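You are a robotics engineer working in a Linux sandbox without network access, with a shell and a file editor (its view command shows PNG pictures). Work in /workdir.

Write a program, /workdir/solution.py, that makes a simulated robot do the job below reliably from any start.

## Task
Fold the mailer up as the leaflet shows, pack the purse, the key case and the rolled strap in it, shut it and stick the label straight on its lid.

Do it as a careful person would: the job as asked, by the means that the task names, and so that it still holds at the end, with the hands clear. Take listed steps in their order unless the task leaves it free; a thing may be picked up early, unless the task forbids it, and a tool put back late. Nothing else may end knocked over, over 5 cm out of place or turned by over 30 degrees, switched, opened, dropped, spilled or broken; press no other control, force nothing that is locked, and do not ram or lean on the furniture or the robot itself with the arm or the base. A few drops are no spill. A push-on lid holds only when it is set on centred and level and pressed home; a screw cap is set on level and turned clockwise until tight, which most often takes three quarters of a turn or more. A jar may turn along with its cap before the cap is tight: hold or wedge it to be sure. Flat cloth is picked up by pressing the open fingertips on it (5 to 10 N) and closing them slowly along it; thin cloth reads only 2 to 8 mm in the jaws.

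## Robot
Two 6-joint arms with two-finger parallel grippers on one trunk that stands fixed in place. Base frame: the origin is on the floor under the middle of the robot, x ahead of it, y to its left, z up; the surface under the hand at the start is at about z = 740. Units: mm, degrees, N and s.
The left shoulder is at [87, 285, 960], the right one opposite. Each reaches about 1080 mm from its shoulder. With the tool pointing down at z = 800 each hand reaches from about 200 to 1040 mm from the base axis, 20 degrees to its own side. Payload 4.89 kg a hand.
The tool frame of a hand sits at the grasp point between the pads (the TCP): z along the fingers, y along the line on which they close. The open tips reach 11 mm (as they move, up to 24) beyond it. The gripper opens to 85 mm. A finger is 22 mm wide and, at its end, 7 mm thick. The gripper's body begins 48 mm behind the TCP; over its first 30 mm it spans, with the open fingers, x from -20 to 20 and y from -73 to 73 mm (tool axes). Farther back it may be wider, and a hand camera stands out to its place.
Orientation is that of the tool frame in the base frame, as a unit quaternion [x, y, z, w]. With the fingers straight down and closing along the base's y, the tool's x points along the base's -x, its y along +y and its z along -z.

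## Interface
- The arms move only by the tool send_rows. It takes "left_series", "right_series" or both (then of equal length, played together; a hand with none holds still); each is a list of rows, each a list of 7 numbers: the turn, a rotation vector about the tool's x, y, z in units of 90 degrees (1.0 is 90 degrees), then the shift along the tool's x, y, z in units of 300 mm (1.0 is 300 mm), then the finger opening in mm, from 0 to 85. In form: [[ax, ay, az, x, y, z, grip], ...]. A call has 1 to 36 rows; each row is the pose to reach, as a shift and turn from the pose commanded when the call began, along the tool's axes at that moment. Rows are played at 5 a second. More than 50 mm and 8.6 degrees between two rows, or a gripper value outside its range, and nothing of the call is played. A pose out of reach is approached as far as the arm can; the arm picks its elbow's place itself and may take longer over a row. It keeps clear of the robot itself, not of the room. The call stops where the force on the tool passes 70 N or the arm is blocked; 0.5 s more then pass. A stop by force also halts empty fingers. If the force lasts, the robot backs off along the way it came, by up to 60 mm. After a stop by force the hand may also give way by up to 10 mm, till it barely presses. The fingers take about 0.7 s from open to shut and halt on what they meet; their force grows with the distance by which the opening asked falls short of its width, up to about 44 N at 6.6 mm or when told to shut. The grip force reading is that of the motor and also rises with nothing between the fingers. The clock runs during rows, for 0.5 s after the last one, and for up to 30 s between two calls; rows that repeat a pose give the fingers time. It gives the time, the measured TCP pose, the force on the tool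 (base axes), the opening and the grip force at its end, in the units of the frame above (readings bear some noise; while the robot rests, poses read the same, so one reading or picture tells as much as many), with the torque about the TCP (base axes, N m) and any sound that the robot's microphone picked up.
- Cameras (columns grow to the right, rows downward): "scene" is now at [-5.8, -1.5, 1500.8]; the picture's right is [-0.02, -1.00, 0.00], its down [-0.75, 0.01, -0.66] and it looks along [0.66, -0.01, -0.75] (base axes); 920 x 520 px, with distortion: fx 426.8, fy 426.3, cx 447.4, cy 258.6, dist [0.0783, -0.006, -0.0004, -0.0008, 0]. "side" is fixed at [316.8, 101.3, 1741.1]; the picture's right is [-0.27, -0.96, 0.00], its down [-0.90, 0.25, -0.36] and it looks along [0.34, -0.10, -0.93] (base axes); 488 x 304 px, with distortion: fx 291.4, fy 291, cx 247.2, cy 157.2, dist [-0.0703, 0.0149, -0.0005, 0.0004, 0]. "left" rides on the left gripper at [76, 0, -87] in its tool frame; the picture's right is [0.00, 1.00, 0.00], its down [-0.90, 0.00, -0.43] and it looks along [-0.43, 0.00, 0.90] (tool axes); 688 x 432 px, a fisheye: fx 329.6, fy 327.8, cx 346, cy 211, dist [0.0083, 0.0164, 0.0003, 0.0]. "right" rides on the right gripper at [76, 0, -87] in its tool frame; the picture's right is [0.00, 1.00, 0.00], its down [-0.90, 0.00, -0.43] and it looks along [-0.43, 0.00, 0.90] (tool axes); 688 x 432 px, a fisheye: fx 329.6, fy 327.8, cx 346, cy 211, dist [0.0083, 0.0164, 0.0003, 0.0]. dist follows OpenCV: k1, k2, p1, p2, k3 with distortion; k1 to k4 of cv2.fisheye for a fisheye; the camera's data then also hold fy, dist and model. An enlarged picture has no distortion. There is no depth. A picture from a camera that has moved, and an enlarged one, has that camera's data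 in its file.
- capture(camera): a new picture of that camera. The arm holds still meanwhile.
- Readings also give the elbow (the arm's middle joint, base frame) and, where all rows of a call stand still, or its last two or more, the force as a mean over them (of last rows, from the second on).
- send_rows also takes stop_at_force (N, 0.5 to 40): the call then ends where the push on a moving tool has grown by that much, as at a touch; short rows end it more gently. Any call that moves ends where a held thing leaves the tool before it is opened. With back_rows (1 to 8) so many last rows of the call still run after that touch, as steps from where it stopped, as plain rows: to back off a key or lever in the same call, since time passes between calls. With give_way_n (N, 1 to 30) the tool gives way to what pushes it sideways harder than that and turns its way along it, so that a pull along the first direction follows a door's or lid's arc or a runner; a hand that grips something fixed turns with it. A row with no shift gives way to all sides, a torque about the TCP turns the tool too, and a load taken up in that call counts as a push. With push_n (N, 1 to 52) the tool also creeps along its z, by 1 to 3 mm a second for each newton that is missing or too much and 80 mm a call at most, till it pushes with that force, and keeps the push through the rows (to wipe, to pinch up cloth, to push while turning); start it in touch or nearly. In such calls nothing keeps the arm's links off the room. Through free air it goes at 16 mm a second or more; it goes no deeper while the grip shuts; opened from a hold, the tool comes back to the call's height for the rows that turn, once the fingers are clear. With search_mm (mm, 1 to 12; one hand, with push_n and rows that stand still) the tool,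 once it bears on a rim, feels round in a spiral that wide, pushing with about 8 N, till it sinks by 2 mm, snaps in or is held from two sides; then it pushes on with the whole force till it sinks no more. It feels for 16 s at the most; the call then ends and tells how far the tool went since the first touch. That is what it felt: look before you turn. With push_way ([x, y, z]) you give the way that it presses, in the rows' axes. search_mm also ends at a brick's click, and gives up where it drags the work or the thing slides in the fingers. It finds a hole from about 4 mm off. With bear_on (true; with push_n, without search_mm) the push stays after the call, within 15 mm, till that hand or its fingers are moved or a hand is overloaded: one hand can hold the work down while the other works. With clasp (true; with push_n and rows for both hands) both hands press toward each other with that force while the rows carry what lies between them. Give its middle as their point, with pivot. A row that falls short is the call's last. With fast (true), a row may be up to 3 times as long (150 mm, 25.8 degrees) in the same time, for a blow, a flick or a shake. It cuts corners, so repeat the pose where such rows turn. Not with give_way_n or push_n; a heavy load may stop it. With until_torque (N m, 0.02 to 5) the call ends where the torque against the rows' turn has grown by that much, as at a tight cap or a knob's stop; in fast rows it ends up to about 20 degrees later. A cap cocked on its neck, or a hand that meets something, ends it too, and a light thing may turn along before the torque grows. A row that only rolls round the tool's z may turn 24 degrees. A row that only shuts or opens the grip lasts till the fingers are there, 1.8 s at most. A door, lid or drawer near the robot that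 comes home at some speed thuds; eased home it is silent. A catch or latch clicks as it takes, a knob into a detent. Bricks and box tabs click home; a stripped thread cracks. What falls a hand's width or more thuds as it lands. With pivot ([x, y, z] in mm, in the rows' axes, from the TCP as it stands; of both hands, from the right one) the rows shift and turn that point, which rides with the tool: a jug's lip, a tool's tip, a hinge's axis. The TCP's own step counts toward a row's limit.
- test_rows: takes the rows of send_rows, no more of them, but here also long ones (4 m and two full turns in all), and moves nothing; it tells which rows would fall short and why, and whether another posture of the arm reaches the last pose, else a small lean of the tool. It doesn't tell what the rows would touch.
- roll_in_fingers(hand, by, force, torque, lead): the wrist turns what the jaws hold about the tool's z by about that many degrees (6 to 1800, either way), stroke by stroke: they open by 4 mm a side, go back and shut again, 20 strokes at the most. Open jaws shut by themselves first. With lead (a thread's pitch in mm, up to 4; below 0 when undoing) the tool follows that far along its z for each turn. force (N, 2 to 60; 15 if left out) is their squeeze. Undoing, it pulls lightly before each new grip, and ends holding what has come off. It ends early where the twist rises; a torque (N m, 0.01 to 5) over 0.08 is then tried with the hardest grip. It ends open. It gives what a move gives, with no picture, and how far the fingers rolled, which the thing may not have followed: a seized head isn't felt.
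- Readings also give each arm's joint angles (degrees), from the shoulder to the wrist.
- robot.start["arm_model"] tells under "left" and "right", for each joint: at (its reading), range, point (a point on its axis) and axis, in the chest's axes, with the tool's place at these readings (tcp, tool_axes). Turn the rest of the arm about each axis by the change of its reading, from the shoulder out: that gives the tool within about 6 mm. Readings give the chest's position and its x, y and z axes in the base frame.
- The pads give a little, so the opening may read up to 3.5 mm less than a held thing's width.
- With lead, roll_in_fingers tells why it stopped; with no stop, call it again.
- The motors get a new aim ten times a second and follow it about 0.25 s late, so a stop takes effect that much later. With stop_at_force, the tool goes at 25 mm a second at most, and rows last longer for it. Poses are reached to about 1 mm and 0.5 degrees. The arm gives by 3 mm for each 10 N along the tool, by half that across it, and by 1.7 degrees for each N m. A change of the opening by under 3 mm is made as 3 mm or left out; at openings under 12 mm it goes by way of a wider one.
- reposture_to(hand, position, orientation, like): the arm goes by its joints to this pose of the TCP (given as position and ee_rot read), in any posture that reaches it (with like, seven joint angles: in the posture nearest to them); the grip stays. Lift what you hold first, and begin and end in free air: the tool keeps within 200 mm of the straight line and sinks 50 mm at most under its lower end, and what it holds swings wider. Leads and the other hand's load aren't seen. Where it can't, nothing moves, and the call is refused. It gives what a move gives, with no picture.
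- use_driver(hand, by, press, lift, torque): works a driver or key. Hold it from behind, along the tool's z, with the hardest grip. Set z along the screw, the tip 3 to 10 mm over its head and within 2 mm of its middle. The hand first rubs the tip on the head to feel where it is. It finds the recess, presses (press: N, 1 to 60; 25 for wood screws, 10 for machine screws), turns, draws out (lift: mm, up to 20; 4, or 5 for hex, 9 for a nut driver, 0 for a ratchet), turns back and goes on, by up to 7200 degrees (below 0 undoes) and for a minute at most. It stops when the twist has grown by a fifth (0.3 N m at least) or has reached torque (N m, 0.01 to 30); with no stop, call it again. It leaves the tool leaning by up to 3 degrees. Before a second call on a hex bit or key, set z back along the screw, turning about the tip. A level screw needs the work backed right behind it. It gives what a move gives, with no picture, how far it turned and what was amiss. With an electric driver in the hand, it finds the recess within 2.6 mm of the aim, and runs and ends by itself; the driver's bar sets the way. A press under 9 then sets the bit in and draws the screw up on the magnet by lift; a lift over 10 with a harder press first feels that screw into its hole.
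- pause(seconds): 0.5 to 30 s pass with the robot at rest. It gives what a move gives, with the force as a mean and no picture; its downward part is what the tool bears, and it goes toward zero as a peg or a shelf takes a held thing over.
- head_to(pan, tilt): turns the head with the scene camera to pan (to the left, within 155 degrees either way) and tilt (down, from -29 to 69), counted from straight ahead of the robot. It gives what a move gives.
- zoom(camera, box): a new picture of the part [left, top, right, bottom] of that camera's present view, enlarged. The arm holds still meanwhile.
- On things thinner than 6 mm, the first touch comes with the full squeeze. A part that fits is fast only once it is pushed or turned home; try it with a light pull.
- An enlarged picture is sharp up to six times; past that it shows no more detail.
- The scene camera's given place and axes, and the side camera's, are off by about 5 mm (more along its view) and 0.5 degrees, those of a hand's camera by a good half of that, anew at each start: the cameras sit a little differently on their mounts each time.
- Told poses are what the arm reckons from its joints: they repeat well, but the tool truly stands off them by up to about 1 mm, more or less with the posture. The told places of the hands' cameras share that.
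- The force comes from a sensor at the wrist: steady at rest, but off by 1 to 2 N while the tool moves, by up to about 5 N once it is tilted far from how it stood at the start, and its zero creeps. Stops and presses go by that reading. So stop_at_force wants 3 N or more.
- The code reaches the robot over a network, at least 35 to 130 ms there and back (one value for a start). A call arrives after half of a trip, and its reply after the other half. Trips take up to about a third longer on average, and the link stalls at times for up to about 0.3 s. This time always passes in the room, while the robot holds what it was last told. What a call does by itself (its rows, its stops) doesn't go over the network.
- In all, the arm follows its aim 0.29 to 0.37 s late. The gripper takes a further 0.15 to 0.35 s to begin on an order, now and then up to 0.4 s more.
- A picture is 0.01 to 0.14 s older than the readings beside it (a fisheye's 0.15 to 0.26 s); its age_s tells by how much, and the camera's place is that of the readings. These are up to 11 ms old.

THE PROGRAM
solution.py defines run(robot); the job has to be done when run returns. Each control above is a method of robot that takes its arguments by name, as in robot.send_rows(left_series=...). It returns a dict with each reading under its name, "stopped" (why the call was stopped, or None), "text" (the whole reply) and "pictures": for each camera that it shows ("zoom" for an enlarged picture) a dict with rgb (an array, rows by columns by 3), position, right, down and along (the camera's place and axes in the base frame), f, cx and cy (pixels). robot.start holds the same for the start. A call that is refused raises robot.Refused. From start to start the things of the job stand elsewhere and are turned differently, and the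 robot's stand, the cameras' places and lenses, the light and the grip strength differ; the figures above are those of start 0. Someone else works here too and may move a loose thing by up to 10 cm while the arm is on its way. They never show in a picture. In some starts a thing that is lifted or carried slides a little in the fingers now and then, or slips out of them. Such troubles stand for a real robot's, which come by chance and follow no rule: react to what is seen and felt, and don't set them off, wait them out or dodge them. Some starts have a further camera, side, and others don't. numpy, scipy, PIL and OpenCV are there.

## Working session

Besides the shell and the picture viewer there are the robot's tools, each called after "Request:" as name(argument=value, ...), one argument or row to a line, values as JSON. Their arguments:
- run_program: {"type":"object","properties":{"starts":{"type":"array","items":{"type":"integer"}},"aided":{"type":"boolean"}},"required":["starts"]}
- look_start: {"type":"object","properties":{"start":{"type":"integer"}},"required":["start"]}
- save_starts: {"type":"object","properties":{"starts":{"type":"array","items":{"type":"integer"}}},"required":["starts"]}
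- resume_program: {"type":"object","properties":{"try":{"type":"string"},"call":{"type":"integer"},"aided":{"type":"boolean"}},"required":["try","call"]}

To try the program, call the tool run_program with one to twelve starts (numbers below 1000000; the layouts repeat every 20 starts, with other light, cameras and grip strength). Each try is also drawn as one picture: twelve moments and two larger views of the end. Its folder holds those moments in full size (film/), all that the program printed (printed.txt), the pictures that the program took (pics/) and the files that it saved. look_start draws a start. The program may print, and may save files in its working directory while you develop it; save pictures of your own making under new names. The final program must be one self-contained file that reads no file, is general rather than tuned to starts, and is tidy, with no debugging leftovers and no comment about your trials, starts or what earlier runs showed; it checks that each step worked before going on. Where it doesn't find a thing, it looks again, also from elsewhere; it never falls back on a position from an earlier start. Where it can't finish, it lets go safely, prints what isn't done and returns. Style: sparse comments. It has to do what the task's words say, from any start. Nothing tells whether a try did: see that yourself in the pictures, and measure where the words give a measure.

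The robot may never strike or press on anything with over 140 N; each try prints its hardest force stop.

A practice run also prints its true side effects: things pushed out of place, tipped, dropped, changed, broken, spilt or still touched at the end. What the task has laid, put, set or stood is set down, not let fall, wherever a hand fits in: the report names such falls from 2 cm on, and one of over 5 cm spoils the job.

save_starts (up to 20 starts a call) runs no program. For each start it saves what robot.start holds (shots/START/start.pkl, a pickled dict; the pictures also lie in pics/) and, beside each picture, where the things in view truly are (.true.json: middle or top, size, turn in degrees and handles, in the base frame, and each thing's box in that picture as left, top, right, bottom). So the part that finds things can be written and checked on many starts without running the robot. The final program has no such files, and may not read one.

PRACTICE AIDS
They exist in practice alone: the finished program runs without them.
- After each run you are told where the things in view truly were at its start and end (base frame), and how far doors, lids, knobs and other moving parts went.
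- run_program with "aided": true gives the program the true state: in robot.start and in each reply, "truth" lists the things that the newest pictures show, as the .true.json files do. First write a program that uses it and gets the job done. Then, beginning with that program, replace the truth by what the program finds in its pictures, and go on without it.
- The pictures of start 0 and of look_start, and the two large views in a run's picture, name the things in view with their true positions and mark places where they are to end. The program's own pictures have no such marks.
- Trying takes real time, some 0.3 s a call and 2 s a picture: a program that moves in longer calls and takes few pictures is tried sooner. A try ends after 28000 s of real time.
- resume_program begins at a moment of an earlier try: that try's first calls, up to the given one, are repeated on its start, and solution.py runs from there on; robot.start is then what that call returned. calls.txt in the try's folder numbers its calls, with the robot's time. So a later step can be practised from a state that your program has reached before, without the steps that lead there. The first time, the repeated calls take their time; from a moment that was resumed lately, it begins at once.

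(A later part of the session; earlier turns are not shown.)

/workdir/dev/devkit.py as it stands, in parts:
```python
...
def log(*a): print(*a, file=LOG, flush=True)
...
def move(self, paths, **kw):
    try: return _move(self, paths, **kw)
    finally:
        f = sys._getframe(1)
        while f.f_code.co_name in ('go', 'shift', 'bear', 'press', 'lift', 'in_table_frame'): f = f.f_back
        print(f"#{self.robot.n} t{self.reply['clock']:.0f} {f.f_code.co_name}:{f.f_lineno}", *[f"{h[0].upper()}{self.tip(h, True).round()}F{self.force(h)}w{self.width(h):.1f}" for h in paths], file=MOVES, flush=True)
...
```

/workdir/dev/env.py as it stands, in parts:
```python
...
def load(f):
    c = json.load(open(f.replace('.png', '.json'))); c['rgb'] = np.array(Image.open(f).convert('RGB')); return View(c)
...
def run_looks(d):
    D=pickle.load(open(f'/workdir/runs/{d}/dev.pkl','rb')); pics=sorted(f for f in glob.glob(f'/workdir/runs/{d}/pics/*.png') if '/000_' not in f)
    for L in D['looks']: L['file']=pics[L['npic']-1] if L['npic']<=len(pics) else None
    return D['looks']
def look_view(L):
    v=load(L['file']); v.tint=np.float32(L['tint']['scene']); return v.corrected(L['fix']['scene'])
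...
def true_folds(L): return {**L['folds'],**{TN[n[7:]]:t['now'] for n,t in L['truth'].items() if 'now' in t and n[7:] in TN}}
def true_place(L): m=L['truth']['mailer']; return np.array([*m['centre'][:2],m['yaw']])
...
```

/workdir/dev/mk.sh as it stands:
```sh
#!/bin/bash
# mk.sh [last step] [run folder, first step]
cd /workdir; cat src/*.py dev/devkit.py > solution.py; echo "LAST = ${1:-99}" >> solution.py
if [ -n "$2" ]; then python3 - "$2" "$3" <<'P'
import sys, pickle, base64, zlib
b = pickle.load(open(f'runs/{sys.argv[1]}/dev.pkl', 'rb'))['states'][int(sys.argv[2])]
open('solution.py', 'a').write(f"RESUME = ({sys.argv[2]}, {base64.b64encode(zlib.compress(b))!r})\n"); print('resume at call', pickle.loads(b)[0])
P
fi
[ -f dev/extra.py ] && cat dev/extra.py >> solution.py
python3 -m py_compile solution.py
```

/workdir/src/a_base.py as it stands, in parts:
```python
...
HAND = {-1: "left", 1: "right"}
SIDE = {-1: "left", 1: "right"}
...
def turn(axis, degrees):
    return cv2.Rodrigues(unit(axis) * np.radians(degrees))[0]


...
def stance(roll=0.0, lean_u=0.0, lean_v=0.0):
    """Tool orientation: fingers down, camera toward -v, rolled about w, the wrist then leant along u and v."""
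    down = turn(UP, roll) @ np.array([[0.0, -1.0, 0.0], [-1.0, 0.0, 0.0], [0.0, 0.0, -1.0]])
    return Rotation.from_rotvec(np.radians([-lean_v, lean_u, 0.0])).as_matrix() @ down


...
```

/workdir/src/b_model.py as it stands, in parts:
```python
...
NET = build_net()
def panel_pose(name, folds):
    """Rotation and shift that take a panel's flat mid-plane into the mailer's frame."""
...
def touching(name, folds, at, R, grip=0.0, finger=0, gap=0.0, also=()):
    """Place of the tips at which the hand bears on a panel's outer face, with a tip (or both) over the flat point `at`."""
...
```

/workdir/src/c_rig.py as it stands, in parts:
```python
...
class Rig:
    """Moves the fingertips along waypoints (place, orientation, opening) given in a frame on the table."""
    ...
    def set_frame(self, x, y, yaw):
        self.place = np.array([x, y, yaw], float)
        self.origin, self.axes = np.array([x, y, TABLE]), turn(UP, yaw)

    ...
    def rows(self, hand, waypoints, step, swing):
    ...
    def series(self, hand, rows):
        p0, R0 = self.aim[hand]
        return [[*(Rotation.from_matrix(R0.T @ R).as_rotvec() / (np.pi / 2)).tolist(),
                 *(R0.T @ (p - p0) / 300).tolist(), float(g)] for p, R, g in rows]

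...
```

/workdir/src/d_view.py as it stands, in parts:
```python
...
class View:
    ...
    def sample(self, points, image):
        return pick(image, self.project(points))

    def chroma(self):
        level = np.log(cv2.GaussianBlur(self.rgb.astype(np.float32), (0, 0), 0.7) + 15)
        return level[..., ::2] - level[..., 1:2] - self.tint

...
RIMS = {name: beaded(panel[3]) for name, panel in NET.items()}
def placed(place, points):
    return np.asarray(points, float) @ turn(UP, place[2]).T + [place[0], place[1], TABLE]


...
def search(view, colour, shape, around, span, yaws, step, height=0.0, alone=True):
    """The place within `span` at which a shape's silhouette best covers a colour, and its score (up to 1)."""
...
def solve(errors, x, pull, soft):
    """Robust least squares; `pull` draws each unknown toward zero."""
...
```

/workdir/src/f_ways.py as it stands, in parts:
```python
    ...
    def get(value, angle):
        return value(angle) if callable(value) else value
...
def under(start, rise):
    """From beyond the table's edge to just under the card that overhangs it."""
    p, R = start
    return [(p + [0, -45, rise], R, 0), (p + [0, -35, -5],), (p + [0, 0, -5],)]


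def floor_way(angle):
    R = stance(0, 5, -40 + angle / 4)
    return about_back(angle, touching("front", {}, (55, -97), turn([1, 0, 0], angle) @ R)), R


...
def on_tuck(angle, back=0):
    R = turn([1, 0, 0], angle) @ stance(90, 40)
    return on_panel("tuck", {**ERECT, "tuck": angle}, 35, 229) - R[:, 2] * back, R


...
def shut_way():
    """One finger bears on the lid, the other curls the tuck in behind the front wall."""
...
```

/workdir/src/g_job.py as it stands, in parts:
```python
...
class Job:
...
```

View /workdir/pics/m.png

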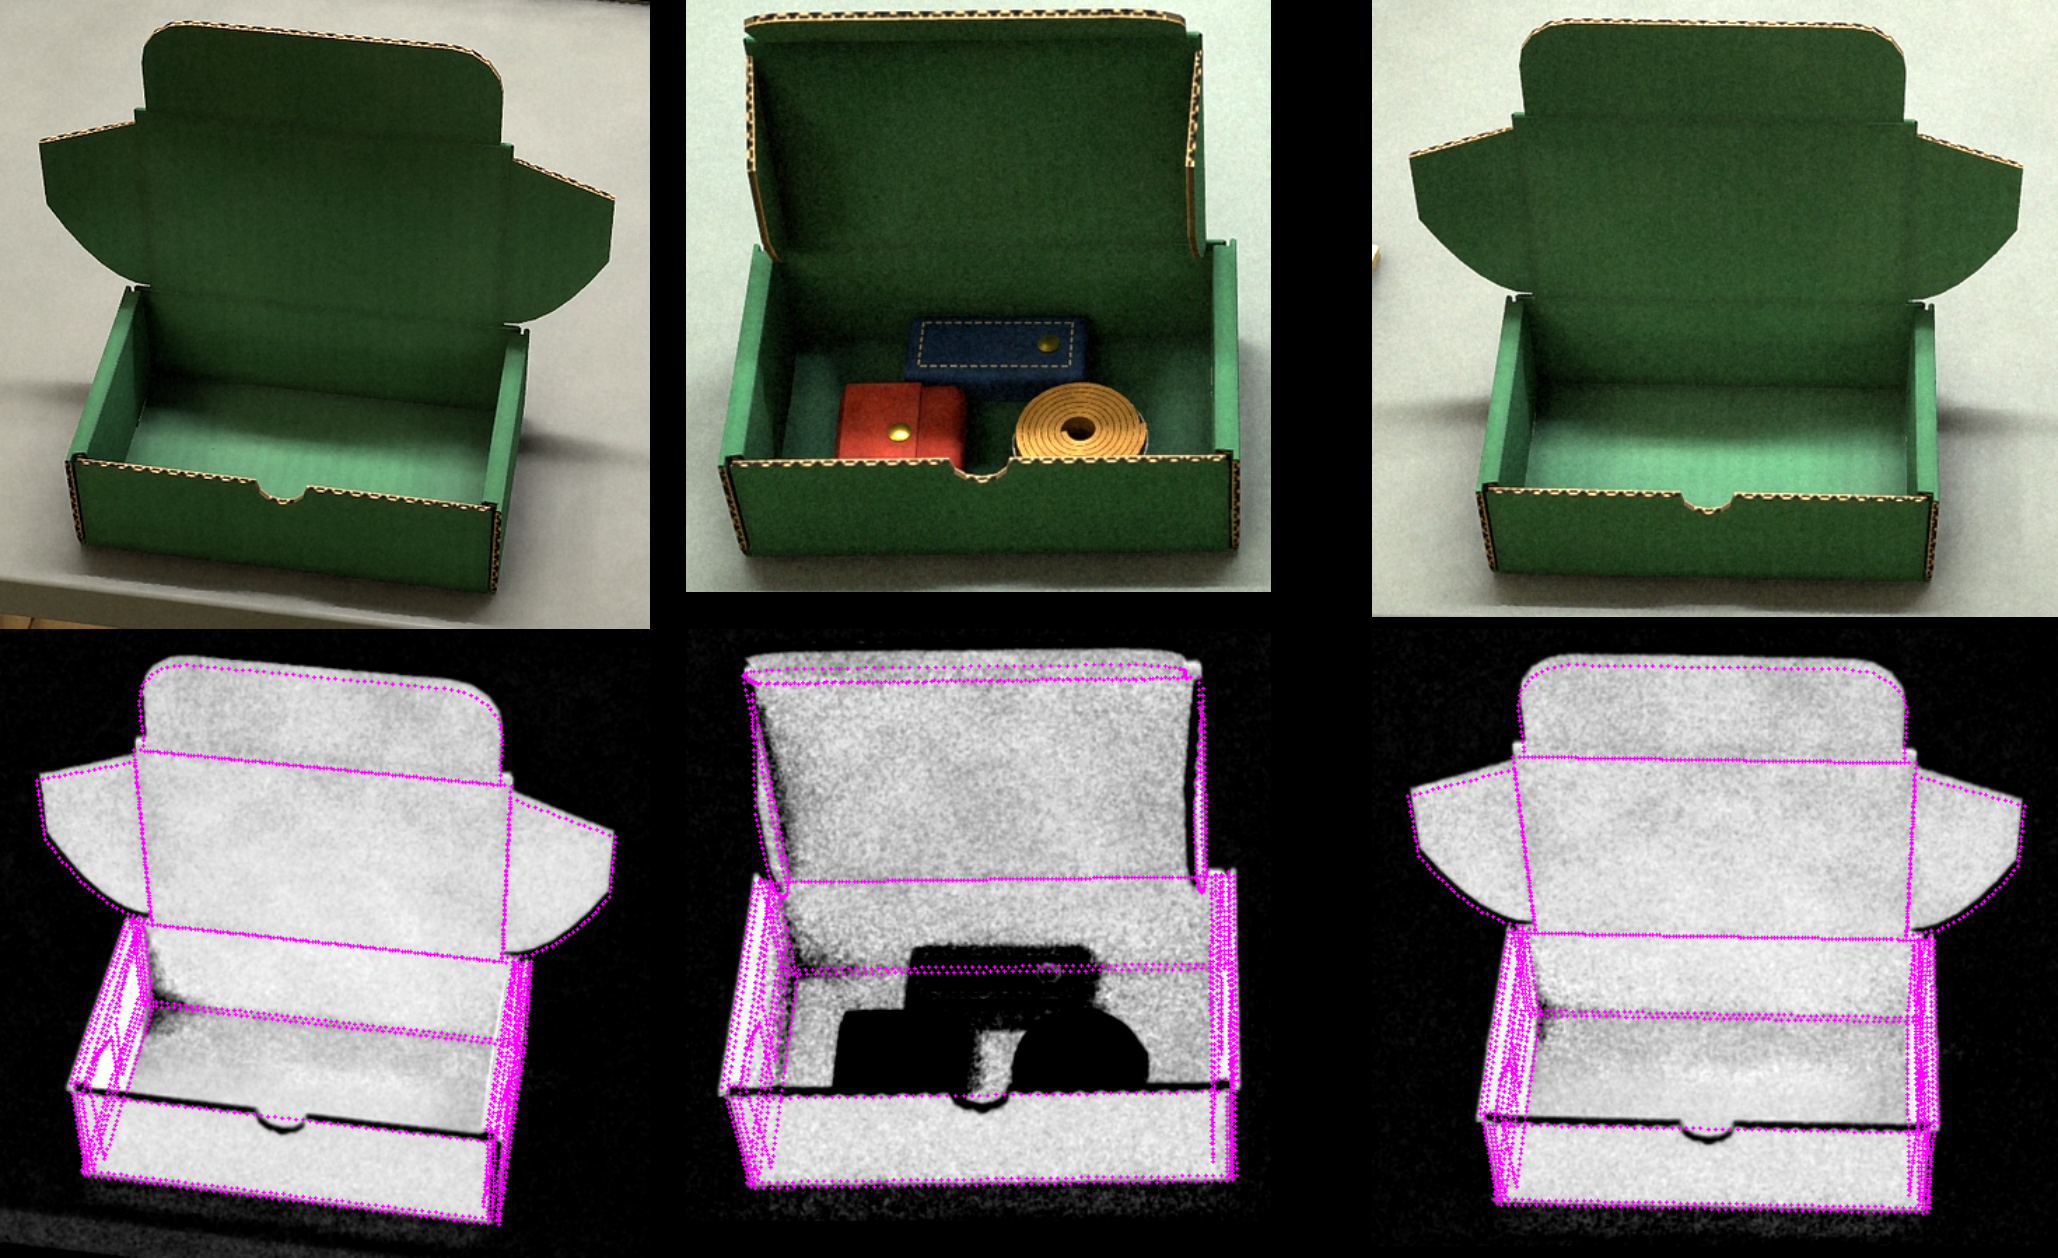

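```bash
cd /workdir; python3 - <<'E'
import pickle,numpy as np
np.set_printoptions(precision=2,suppress=True,linewidth=200)
s=pickle.load(open('shots/0/start.pkl','rb'))
m=s['arm_model']['right']
for k,v in m.items():
    if isinstance(v,list) and isinstance(v[0],dict):
        for j in v: print(j)
    else: print(k,v)
E
cat > dev/t13.py <<'E'
exec(open('/workdir/dev/env.py').read())
import sys
def fold_angle(view, place, folds, name, angles):
    scale = view.focal[0] / np.linalg.norm(placed(place, [0,0,0]) - view.position)
    if 'cut' not in view.maps:
        size = int(3 * scale) * 2 + 1
        ridge = cv2.morphologyEx(cv2.GaussianBlur(view.chroma()[..., 0],(0,0),scale*.6), cv2.MORPH_TOPHAT, np.ones((size, size), np.uint8))
        view.maps['cut'] = cv2.GaussianBlur(np.minimum(ridge,.4), (0, 0), scale)
    _, origin, away, _ = NET[name]
    rim = RIMS[name][(RIMS[name] - origin[:2]) @ away[:2] > 4]
    sc=[]
    for a in angles:
        P, t = panel_pose(name, {**folds, name: a})
        sc.append(view.sample(placed(place, rim @ P[:, :2].T + t), view.maps['cut']).mean())
    return np.array(sc)
for d in ['058_start0','058_start1','058_start19']:
  for L in run_looks(d):
    name={2:'front',4:'left front ear',5:'left back ear',6:'right front ear',7:'right back ear',17:'tuck',18:'right wing',19:'left wing'}.get(L['step'])
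    if not name or 'mailer' not in L['truth']: continue
    v=look_view(L); F=true_folds(L); A=np.arange(-40,140,3); sc=fold_angle(v,true_place(L),F,name,A)
    i=sc.argmax(); far=sc[abs(A-A[i])>25].max()
    print(d[4:],L['n'],name,'true',F.get(name),'est',A[i],'%.3f %.3f'%(sc[i],far))
E
python3 dev/t13.py
```

```text
at [10.66, 15.45, 0.0, 90.17, 105.68, 89.88, 10.59]
range [[-170.0, 170.0], [-95.0, 112.0], [0.0, 0.0], [2.0, 164.0], [-66.0, 273.0], [-170.0, 170.0], [-175.0, 175.0]]
point [[60.0, -420.0, 0.0], [34.5, -284.4, 0.0], [34.5, -284.4, 0.0], [170.0, -392.2, 409.6], [541.0, -322.4, 304.1], [517.5, -197.6, 304.1], [615.8, -178.8, 204.2]]
axis [[0.0, 0.0, 1.0], [-0.1849, 0.9828, 0.0], [0.0, 0.0, 0.0], [-0.1849, 0.9828, 0.0], [0.1849, -0.9828, 0.0], [-0.9828, -0.1849, -0.001], [0.0006, 0.0023, -1.0]]
slides [False, False, False, False, False, False, False]
tcp [615.9, -178.5, 62.1]
tool_axes [[-1.0, -0.0012, -0.0006], [-0.0012, 1.0, 0.0023], [0.0006, 0.0023, -1.0]]
start0 55 front true None est -7 0.018 0.015
start0 63 front true 85.6 est 86 0.202 0.024
start0 73 left front ear true -9.1 est -10 0.125 0.039
start0 76 left front ear true None est -10 0.129 0.037
start0 79 left front ear true 83.4 est 83 0.161 0.036
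start0 82 left back ear true 95 est 83 0.100 0.028
start0 85 right front ear true -9.1 est -7 0.130 0.038
start0 88 right front ear true 85.1 est 86 0.244 0.035
start0 90 right back ear true None est 98 0.088 0.052
start0 93 right back ear true 95 est 86 0.123 0.027
start0 166 tuck true None est -4 0.068 0.025
start0 168 tuck true None est -1 0.065 0.022
start0 172 tuck true 42.104750614697096 est 41 0.114 0.022
start0 173 right wing true None est -1 0.036 0.029
start0 177 right wing true 95 est 95 0.254 0.035
start0 180 left wing true 0.4 est 95 0.046 0.027
start0 182 left wing true None est 92 0.048 0.032
start0 186 left wing true 95 est 95 0.164 0.029
start1 62 front true None est -4 0.017 0.016
start1 70 front true 85.3 est 86 0.188 0.019
start1 80 left front ear true -8.3 est -10 0.114 0.040
start1 83 left front ear true None est -7 0.115 0.037
start1 86 left front ear true 83.8 est 83 0.153 0.034
start1 89 left back ear true 95 est 86 0.099 0.018
start1 92 right front ear true -8.3 est -7 0.131 0.047
start1 95 right front ear true 85.3 est 89 0.173 0.033
start1 98 right back ear true 95 est 86 0.175 0.019
start1 174 tuck true 0.1 est -13 0.050 0.020
start1 176 tuck true None est -1 0.051 0.016
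start19 55 front true None est 56 0.015 0.015
start19 63 front true 85.1 est 86 0.190 0.024
start19 73 left front ear true -8.0 est -7 0.130 0.040
start19 76 left front ear true None est -7 0.125 0.038
start19 79 left front ear true 84.0 est 86 0.177 0.033
start19 82 left back ear true 95 est 86 0.122 0.021
start19 85 right front ear true -8.0 est -4 0.127 0.034
start19 88 right front ear true 84.4 est 83 0.186 0.038
start19 90 right back ear true None est 98 0.077 0.053
start19 93 right back ear true 95 est 86 0.145 0.023
```

```bash
cd /workdir; cat > dev/arm.py <<'E'
exec(open('/workdir/dev/env.py').read())
S0=pickle.load(open('/workdir/shots/0/start.pkl','rb'))
class Arm:
    def __init__(s,hand,S=S0):
        m=S['arm_model'][hand]; k=[0,1,3,4,5,6]
        s.at=np.array(m['at'])[k]; s.rng=np.array(m['range'])[k]; s.pt=np.array(m['point'])[k]+[0,0,960]; s.ax=np.array(m['axis'])[k]
        s.tcp=np.array(m['tcp'])+[0,0,960]; s.R0=np.array(m['tool_axes']).T; s.q=s.at.copy()
    def fk(s,q):
        R,t=np.eye(3),np.zeros(3); P=[];A=[]
        for p,a,d in zip(s.pt,s.ax,q-s.at):
            P.append(R@p+t); A.append(R@a); Q=turn(a,d); t=t+R@(p-Q@p); R=R@Q
        return R@s.tcp+t,R@s.R0,np.array(P),np.array(A)
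    def ik(s,p,R):
        q=s.q.copy()
        for i in range(40):
            x,Q,P,A=s.fk(q); e=np.r_[p-x,200*Rotation.from_matrix(R@Q.T).as_rotvec()]
            if np.linalg.norm(e)<.05: break
            J=np.vstack([np.cross(A,x-P).T,200*A.T]); d=np.degrees(J.T@np.linalg.solve(J@J.T+25*np.eye(6),e)); q=np.clip(q+d/max(1,abs(d).max()/8),*s.rng.T)
        s.q=q; return q,np.linalg.norm(e),P
    def follow(s,place,way,verbose=False):
        r=Rig.__new__(Rig); r.set_frame(*place); x,Q,_,_=s.fk(s.q); r.aim={'h':(x,Q)}; r.grip={'h':0}
        out=[]
        for w in way:
            for p,R,g in r.rows('h',[w],40,8): q,e,P=s.ik(p,R)
            r.aim['h']=(p,R); r.grip['h']=g; out.append((q,e,P))
        return out
E
cat > dev/t14.py <<'E'
exec(open('/workdir/dev/arm.py').read())
a=Arm('right')
for pl in [(677.7,152.6,-91.3),(615,87,-89.5),(500,4,-90)]:
  a.q=a.at.copy()
  for ang,(q,e,P) in zip((0,30,60,80,88,92),a.follow(pl,[on_tuck(x) for x in (0,30,60,80,88,92)])): print(ang,q,round(e,1),'elbow',P[2],'w1',P[3],'w2',P[4])
print('floor')
for x in (467,517,567,667):
  a.q=a.at.copy(); way=[*under(floor_way(0),95),*map(floor_way,(0,20,40,60,88))]
  for (q,e,P) in a.follow((x,-24,-90),way)[1::3]: print(x,q,round(e,1),'elbow',P[2],'w1',P[3],'w2',P[4])
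print('shut'); a.q=a.at.copy(); way=shut_way()
for (q,e,P) in a.follow((622,89,-90.7),[([200,-80,130],stance()),([60, -40, 240], stance(90, 0, 10), 40), (way[0][0] + [0, 8, 25], way[0][1]),*way[:3]]): print(q,round(e,1))
print(way[0][0])
E
python3 dev/t14.py
```

```text
0 [ 18.6  44.7  70.9 131.5  52.8 -64.8] 0.0 elbow [ 341.  -318.3 1262.2] w1 [ 676.3 -205.8 1093.1] w2 [ 635.8  -85.4 1093.1]
30 [ 21.8  41.6  88.9 172.8  63.9 -67.7] 0.0 elbow [ 319.1 -308.7 1278. ] w1 [ 596.  -197.7 1023.7] w2 [ 548.8  -79.8 1023.7]
60 [ 24.9  49.1  95.5 211.   73.5 -76.7] 0.0 elbow [ 348.2 -278.3 1238.4] w1 [ 554.4 -182.5  919.1] w2 [500.8 -67.4 919.1]
80 [ 26.1  58.5  92.2 232.9  77.1 -85.3] 0.0 elbow [ 382.4 -254.3 1182. ] w1 [ 554.6 -170.   840.1] w2 [498.8 -55.9 840.1]
88 [ 26.2  62.8  89.1 240.3  77.5 -89. ] 0.0 elbow [ 395.8 -246.7 1154.5] w1 [ 561.5 -165.   808.8] w2 [505.4 -51.1 808.8]
92 [ 26.2  64.9  87.2 243.7  77.5 -90.9] 0.0 elbow [ 402.2 -243.5 1140.1] w1 [ 566.5 -162.6  793.5] w2 [510.3 -48.7 793.5]
0 [ 14.9  34.3  88.3 134.4  51.5 -71.5] 0.0 elbow [ 289.7 -351.6 1311. ] w1 [ 608.9 -266.7 1100. ] w2 [ 576.2 -144.  1100. ]
30 [ 17.7  32.7 105.3 177.9  59.9 -72.8] 0.0 elbow [ 276.4 -343.7 1317.8] w1 [ 526.7 -264.  1026.9] w2 [ 488.1 -143.  1026.9]
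60 [ 20.4  42.6 111.7 219.9  67.8 -79.4] 0.0 elbow [ 327.  -313.2 1272.9] w1 [ 486.4 -253.9  919.8] w2 [ 442.1 -134.9  919.7]
80 [ 21.5  53.5 108.5 243.9  70.7 -86.2] 0.0 elbow [ 375.2 -288.4 1212.9] w1 [ 488.2 -244.   840.2] w2 [ 441.7 -125.8  840.2]
88 [ 21.6  58.1 105.5 252.   71.1 -89.2] 0.0 elbow [ 392.7 -280.6 1184.8] w1 [ 495.7 -239.8  808.8] w2 [ 449.  -121.7  808.8]
92 [ 21.6  60.3 103.7 255.7  71.1 -90.8] 0.0 elbow [ 400.7 -277.5 1170.3] w1 [ 501.  -237.7  793.5] w2 [ 454.2 -119.7  793.5]
0 [  9.4  17.7 113.5 139.   50.6 -77.8] 0.0 elbow [ 186.  -392.  1364.9] w1 [ 477.1 -343.7 1106.9] w2 [ 456.3 -218.5 1106.9]
30 [ 11.9  18.4 129.7 185.5  56.6 -77.7] 0.0 elbow [ 190.1 -385.5 1363.2] w1 [ 392.7 -342.9 1030.4] w2 [ 366.6 -218.6 1030.3]
60 [ 14.6  35.1 135.8 235.5  63.  -81.9] 0.0 elbow [ 294.8 -351.6 1307.6] w1 [ 354.5 -336.   920.5] w2 [ 322.4 -213.1  920.5]
80 [ 15.8  50.2 131.9 263.7  65.6 -87. ] 0.0 elbow [ 372.3 -324.5 1232. ] w1 [ 358.4 -328.4  840.3] w2 [ 323.9 -206.2  840.3]
88 [ 15.9  55.7 128.7 272.7  65.9 -89.4] 0.0 elbow [ 395.6 -317.  1199.6] w1 [ 366.8 -325.2  808.8] w2 [ 332.  -203.1  808.8]
92 [ 15.9  58.2 126.9 273.   65.9 -90.6] 20.8 elbow [ 405.5 -314.1 1183.7] w1 [ 372.  -323.7  793.3] w2 [ 337.1 -201.6  793.3]
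floor
467 [ 48.5  50.3 144.9 227.8 115.3  41. ] 0.0 elbow [ 271.6 -170.5 1231.4] w1 [ 203.2 -247.7  853.2] w2 [ 108.2 -163.5  853.2]
467 [ 41.5  29.9 145.4 205.9 108.6  36.4] 0.0 elbow [ 214.1 -274.4 1328.3] w1 [ 238.4 -252.9  937.7] w2 [ 154.3 -157.8  937.7]
467 [ 25.1  10.8 121.7 150.9  93.1  24.6] 0.0 elbow [ 129.  -379.9 1377.5] w1 [ 390.7 -257.1 1112.7] w2 [ 336.8 -142.2 1112.7]
517 [ 42.1  49.9 141.7 226.4 111.8  35.2] 0.0 elbow [ 296.5 -197.  1233.8] w1 [ 238.2 -249.7  849.8] w2 [ 153.1 -155.4  849.8]
517 [ 36.3  31.1 141.2 204.3 105.8  31.7] 0.0 elbow [ 232.7 -284.7 1324. ] w1 [ 275.4 -253.4  935.6] w2 [ 200.3 -151.   935.6]
517 [ 22.7  15.4 115.6 149.6  92.3  22.4] 0.0 elbow [ 161.4 -369.9 1369.7] w1 [ 434.3 -255.6 1112.5] w2 [ 385.2 -138.5 1112.5]
567 [ 36.8  49.4 137.7 223.5 108.7  30.6] 0.0 elbow [ 314.4 -221.3 1236.5] w1 [ 275.6 -250.3  847.5] w2 [ 199.6 -148.6  847.5]
567 [ 31.9  32.4 136.3 201.7 103.5  27.9] 0.0 elbow [ 249.7 -293.5 1318.7] w1 [ 314.7 -253.   934.2] w2 [ 247.5 -145.2  934.2]
567 [ 20.7  20.1 108.9 147.6  91.7  20.4] 0.0 elbow [ 194.  -361.9 1359.1] w1 [ 478.9 -254.2 1112.4] w2 [ 434.  -135.4 1112.4]
667 [ 28.7  49.4 127.8 215.5 103.8  23.9] 0.0 elbow [ 339.6 -258.7 1236.5] w1 [ 356.3 -249.5  845. ] w2 [ 295.2 -138.2  845. ]
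667 [ 25.5  36.1 124.9 195.1  99.9  22.4] 0.0 elbow [ 283.3 -306.  1303.2] w1 [ 398.5 -251.1  932.6] w2 [ 343.9 -136.4  932.6]
667 [ 17.5  29.8  93.8 142.2  90.6  17.4] 0.0 elbow [ 259.  -349.8 1328.9] w1 [ 570.5 -251.5 1112.3] w2 [ 532.3 -130.4 1112.3]
shut
[ 19.3  18.6 106.8 125.3  90.   20. ] 0.0
[ 27.7  32.   67.4  90.6  85.3 -62. ] 0.0
[ 24.2 112.    2.  -66.   76.2 -66.4] 558.1
[ 23.  112.    2.  -66.   73.8 -66.6] 552.8
[ 22.1 112.    2.  -66.   71.6 -66.7] 550.4
[ 21.3 112.    2.  -66.   69.6 -66.5] 552.2
[  0.   62.6 173. ]
```

```bash
cd /workdir; cat > dev/extra.py <<'E'
def run(robot):
    j = Job(robot); r = j.rig
    r.set_frame(465, -24, -90)
    r.move({h: [([s * 200, -30, 130], stance(), 0)] for s, h in HAND.items()})
    def t(tag, hand, way):
        rows = r.rows(hand, way, 300, 40)[:36]
        x = robot.test_rows(**{hand + '_series': r.series(hand, rows)})['text']
        log(tag, len(rows), x.replace('\n', ' ')[:230 if tag.startswith('!') else 110])
    def start(lu, lv, u, roll=0):
        R = stance(roll, lu, lv); return touching("front", {}, (u, -97), R), R
    t('!', 'right', under(floor_way(0), 95))
    for y in (-76, -24, 20):
        r.set_frame(465, y, -90)
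        for lu, lv, u in [(5, -40, 55), (5, -35, 55), (5, -30, 55), (20, -40, 55), (35, -40, 55), (-15, -40, 55), (5, -40, 120), (5, -40, 0)]:
            p, R = start(lu, lv, u)
            t(f'y{y} {lu} {lv} {u}', 'right', [(p + [0, -25, 60], R), (p + [0, -25, -5],), (p + [0, 0, -5],)])
E
dev/mk.sh; python3 -c "
exec(open('dev/env.py').read()); print(floor_way(0)[0])"
```

```text
[ 55.  -97.  -31.2]
```

Request:
run_program(
  starts=[12],
  aided=true,
)

```text
start 12: the program crashed; ended at 3 s after 8 calls; force stops 0; side effects: none; picture: runs/059_start12/film.png
truly, at the start (base frame, mm): mailer middle [482.0, -22.0, 741.0], turned -84.0 degrees; purse middle [493.0, 284.0, 758.0], turned -75.0 degrees; mailer inside top [486.0, -21.0, 743.0], turned -84.0 degrees; key case middle [578.0, 297.0, 758.0], turned -86.0 degrees; rolled strap middle [662.0, 309.0, 759.0], turned 99.0 degrees; label middle [510.0, -365.0, 815.0], turned -90.0 degrees; order board middle [578.0, 297.0, 744.0], turned -81.0 degrees; label feeder middle [570.0, -365.0, 777.0], turned -90.0 degrees; mailer right back ear middle [573.0, -127.0, 741.0], turned to 0.0 degrees (shut 90.0, open 0.0); mailer right inner wall middle [500.0, -203.0, 741.0], turned to 0.0 degrees (shut 90.0, open 0.0); mailer right wall top middle [497.0, -173.0, 741.0], turned to 0.0 degrees (shut 90.0, open 0.0); mailer right lid wing middle [654.0, -107.0, 741.0], turned to 0.0 degrees (shut 90.0, open 0.0); mailer right outer wall middle [494.0, -142.0, 741.0], turned to -0.0 degrees (shut 90.0, open 0.0); flannel middle [746.0, 495.0, 761.0], its own corners [[767.0, 484.0, 741.0], [671.0, 517.0, 741.0], [802.0, 422.0, 769.0], [876.0, 438.0, 745.0]], 25% lying open; mailer right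 front ear middle [414.0, -143.0, 741.0], turned to -0.0 degrees (shut 90.0, open 0.0); mailer back wall middle [563.0, -14.0, 741.0], turned to -0.0 degrees (shut 90.0, open 0.0)
truly, at the end (base frame, mm): mailer middle [482.0, -22.0, 741.0], turned -84.0 degrees; purse middle [493.0, 284.0, 758.0], turned -75.0 degrees; mailer inside top [486.0, -21.0, 743.0], turned -84.0 degrees; key case middle [578.0, 297.0, 758.0], turned -86.0 degrees; rolled strap middle [662.0, 309.0, 759.0], turned 99.0 degrees; label middle [510.0, -365.0, 815.0], turned -90.0 degrees; mailer left inner wall middle [464.0, 159.0, 741.0], turned to 0.0 degrees (shut 90.0, open 0.0); mailer left wall top middle [467.0, 129.0, 741.0], turned to 0.0 degrees (shut 90.0, open 0.0); mailer right inner wall middle [500.0, -203.0, 741.0], turned to 0.0 degrees (shut 90.0, open 0.0); mailer right wall top middle [497.0, -173.0, 741.0], turned to 0.0 degrees (shut 90.0, open 0.0); mailer right front ear middle [414.0, -143.0, 741.0], turned to -0.0 degrees (shut 90.0, open 0.0); mailer left outer wall middle [470.0, 99.0, 741.0], turned to -0.0 degrees (shut 90.0, open 0.0); mailer right outer wall middle [494.0, -142.0, 741.0], turned to -0.0 degrees (shut 90.0, open 0.0); mailer left front ear middle [391.0, 83.0, 741.0], turned to -0.0 degrees (shut 90.0, open 0.0); mailer left back ear middle [550.0, 99.0, 741.0], turned to 0.0 degrees (shut 90.0, open 0.0); mailer right back ear middle [573.0, -127.0, 741.0], turned to 0.0 degrees (shut 90.0, open 0.0)
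truly, parts that move: mailer right back ear turns from 90 (shut) to 0 (open) degrees: 0 at the start, 0 to 0 on the way, 0 at the end; mailer right inner wall turns from 90 (shut) to 0 (open) degrees: 0 at the start, 0 to 0 on the way, 0 at the end; mailer right wall top turns from 90 (shut) to 0 (open) degrees: 0 at the start, 0 to 0 on the way, 0 at the end; mailer right lid wing turns from 90 (shut) to 0 (open) degrees: 0 at the start, 0 to 0 on the way, 0 at the end; mailer right outer wall turns from 90 (shut) to 0 (open) degrees: -0 at the start, -0 to -0 on the way, -0 at the end; mailer right front ear turns from 90 (shut) to 0 (open) degrees: -0 at the start, -0 to -0 on the way, -0 at the end; mailer back wall turns from 90 (shut) to 0 (open) degrees: -0 at the start, -0 to -0 on the way, -0 at the end; mailer left inner wall turns from 90 (shut) to 0 (open) degrees: 0 at the start, 0 to 0 on the way, 0 at the end
Traceback (most recent call last):
  File "solution.py", line 1240, in run
    p, R = start(lu, lv, u)
           ~~~~~^^^^^^^^^^^
  File "solution.py", line 1235, in start
    R = stance(roll, lu, lv); return touching("front", {}, (u, -97), R), R
                                     ~~~~~~~~^^^^^^^^^^^^^^^^^^^^^^^^^^
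  File "solution.py", line 127, in touching
    return P @ [*at, -CARD / 2 - gap - local[over, 2].max()] + t - R @ tip
                                       ~~~~~~~~~~~~~~~~~~^^
ValueError: zero-size array to reduction operation maximum which has no identity
```

```bash
cd /workdir; cat runs/059*/log.txt
```

```text
! 4 right hand would fall short: row 3, 4 (row 3: the arm would meet the robot's body; short by 4.0 mm and 0.0 degrees; no clear posture reaches the last pose from here; it does with the tool turned by [-11.0, 0.0, -10.0] degrees abou
y-76 5 -40 55 4 right hand would fall short: row 3, 4 (row 3: the arm would meet the robot's body; short by 15.0 mm and 0.0 de
y-76 5 -35 55 3 every row is in reach
y-76 5 -30 55 3 every row is in reach
y-76 20 -40 55 4 right hand would fall short: row 2, 3, 4 (row 2: the arm would meet the robot's body; short by 50.0 mm and 12.
y-76 35 -40 55 4 right hand would fall short: row 2, 3, 4 (row 2: the arm would meet the robot's body; short by 75.0 mm and 23.
y-76 -15 -40 55 4 every row is in reach
```

```bash
cd /workdir; cat > dev/extra.py <<'E'
def run(robot):
    j = Job(robot); r = j.rig
    r.set_frame(465, -24, -90)
    r.move({h: [([s * 330, 100, 200], stance(), 0)] for s, h in HAND.items()})
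    def t(hand, way):
        rows = r.rows(hand, way, 300, 40)[:36]
        x = robot.test_rows(**{hand + '_series': r.series(hand, rows)})['text']
        m = re.search(r'short by ([\d.]+)', x)
        return '.' if 'every row' in x else ('b' if 'body' in x else 'r') + str(int(float(m.group(1))))
    for name in ('front', 'side'):
      for x, ys in ((385, (-90, -50, 0, 60)), (435, (-50, 20, 110))):
        for y in ys:
          for s in ((1,) if name == 'front' else (1, -1)):
            r.set_frame(x + (79 if name == 'front' else 25), y, -90); out = []
            for lu, lv in [(5, -40), (0, -40), (-8, -40), (-16, -40), (0, -36), (-8, -36), (0, -32)]:
                R = stance(0, s * lu, lv)
                p = touching("front", {}, (55, -97), R) if name == 'front' else touching(SIDE[s] + ' inner', {}, (s * 189, -35), R)
                out.append(t(HAND[s], [(p + [0, -40, 60], R), (p + [0, -30, 0],), (p + [0, 0, -5],)]))
            log(name, x, y, s, *out)
E
dev/mk.sh
```

```text
(no output)
```

Request:
run_program(
  starts=[12],
  aided=true,
)

```text
start 12: the program ran to its end; ended at 13 s after 148 calls; force stops 0; side effects: none; picture: runs/060_start12/film.png
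truly, at the start (base frame, mm): mailer middle [482.0, -22.0, 741.0], turned -84.0 degrees; purse middle [493.0, 284.0, 758.0], turned -75.0 degrees; mailer inside top [486.0, -21.0, 743.0], turned -84.0 degrees; key case middle [578.0, 297.0, 758.0], turned -86.0 degrees; rolled strap middle [662.0, 309.0, 759.0], turned 99.0 degrees; label middle [510.0, -365.0, 815.0], turned -90.0 degrees; order board middle [578.0, 297.0, 744.0], turned -81.0 degrees; label feeder middle [570.0, -365.0, 777.0], turned -90.0 degrees; mailer right back ear middle [573.0, -127.0, 741.0], turned to 0.0 degrees (shut 90.0, open 0.0); mailer right inner wall middle [500.0, -203.0, 741.0], turned to 0.0 degrees (shut 90.0, open 0.0); mailer right wall top middle [497.0, -173.0, 741.0], turned to 0.0 degrees (shut 90.0, open 0.0); mailer right lid wing middle [654.0, -107.0, 741.0], turned to 0.0 degrees (shut 90.0, open 0.0); mailer right outer wall middle [494.0, -142.0, 741.0], turned to -0.0 degrees (shut 90.0, open 0.0); flannel middle [746.0, 495.0, 761.0], its own corners [[767.0, 484.0, 741.0], [671.0, 517.0, 741.0], [802.0, 422.0, 769.0], [876.0, 438.0, 745.0]], 25% lying open; mailer right front ear middle [414.0, -143.0, 741.0], turned to -0.0 degrees (shut 90.0, open 0.0); mailer back wall middle [563.0, -14.0, 741.0], turned to -0.0 degrees (shut 90.0, open 0.0)
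truly, at the end (base frame, mm): mailer middle [482.0, -22.0, 741.0], turned -84.0 degrees; purse middle [493.0, 284.0, 758.0], turned -75.0 degrees; mailer inside top [486.0, -21.0, 743.0], turned -84.0 degrees; key case middle [578.0, 297.0, 758.0], turned -86.0 degrees; rolled strap middle [662.0, 309.0, 759.0], turned 99.0 degrees; label middle [510.0, -365.0, 815.0], turned -90.0 degrees; label feeder middle [570.0, -365.0, 777.0], turned -90.0 degrees; order board middle [578.0, 297.0, 744.0], turned -81.0 degrees; mailer right inner wall middle [500.0, -203.0, 741.0], turned to 0.0 degrees (shut 90.0, open 0.0); mailer left inner wall middle [464.0, 159.0, 741.0], turned to 0.0 degrees (shut 90.0, open 0.0); mailer right wall top middle [497.0, -173.0, 741.0], turned to 0.0 degrees (shut 90.0, open 0.0); mailer left wall top middle [467.0, 129.0, 741.0], turned to 0.0 degrees (shut 90.0, open 0.0); mailer left back ear middle [550.0, 99.0, 741.0], turned to 0.0 degrees (shut 90.0, open 0.0); mailer left lid wing middle [633.0, 96.0, 741.0], turned to 0.0 degrees (shut 90.0, open 0.0); mailer right outer wall middle [494.0, -142.0, 741.0], turned to -0.0 degrees (shut 90.0, open 0.0); mailer right back ear middle [573.0, -127.0, 741.0], turned to 0.0 degrees (shut 90.0, open 0.0)
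truly, parts that move: mailer right back ear turns from 90 (shut) to 0 (open) degrees: 0 at the start, 0 to 0 on the way, 0 at the end; mailer right inner wall turns from 90 (shut) to 0 (open) degrees: 0 at the start, 0 to 0 on the way, 0 at the end; mailer right wall top turns from 90 (shut) to 0 (open) degrees: 0 at the start, 0 to 0 on the way, 0 at the end; mailer right lid wing turns from 90 (shut) to 0 (open) degrees: 0 at the start, 0 to 0 on the way, 0 at the end; mailer right outer wall turns from 90 (shut) to 0 (open) degrees: -0 at the start, -0 to -0 on the way, -0 at the end; mailer right front ear turns from 90 (shut) to 0 (open) degrees: -0 at the start, -0 to -0 on the way, -0 at the end; mailer back wall turns from 90 (shut) to 0 (open) degrees: -0 at the start, -0 to -0 on the way, -0 at the end; mailer left inner wall turns from 90 (shut) to 0 (open) degrees: 0 at the start, 0 to 0 on the way, 0 at the end
```

```bash
cd /workdir; cat runs/060*/log.txt; rm dev/extra.py
```

```text
front 385 -90 1 b32 b5 . . . . .
front 385 -50 1 b5 . . . . . .
front 385 0 1 b18 . . . . . .
front 385 60 1 . . . . . . .
front 435 -50 1 b6 b16 . . . . .
front 435 20 1 b29 . . . . . .
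front 435 110 1 . . . . . . .
side 385 -90 1 b114 b109 b102 b89 b101 b93 b91
side 385 -90 -1 b6 b13 . . . . .
side 385 -50 1 b111 b103 b88 b45 b93 b76 b81
side 385 -50 -1 b16 b5 . . . . .
side 385 0 1 b97 b80 b6 . b64 . b41
side 385 0 -1 b82 b60 b6 . b45 . b27
side 385 60 1 b14 b22 . . . . .
side 385 60 -1 b102 b95 b80 b49 b86 b69 b76
side 435 -50 1 b71 b57 b38 b6 b45 . b30
side 435 -50 -1 b13 b5 b10 . . . .
side 435 20 1 b15 b8 b25 b4 . . .
side 435 20 -1 b33 b44 b5 b29 . . .
side 435 110 1 b8 b23 . . . . .
side 435 110 -1 b78 b72 b60 b32 b64 b51 b54
```

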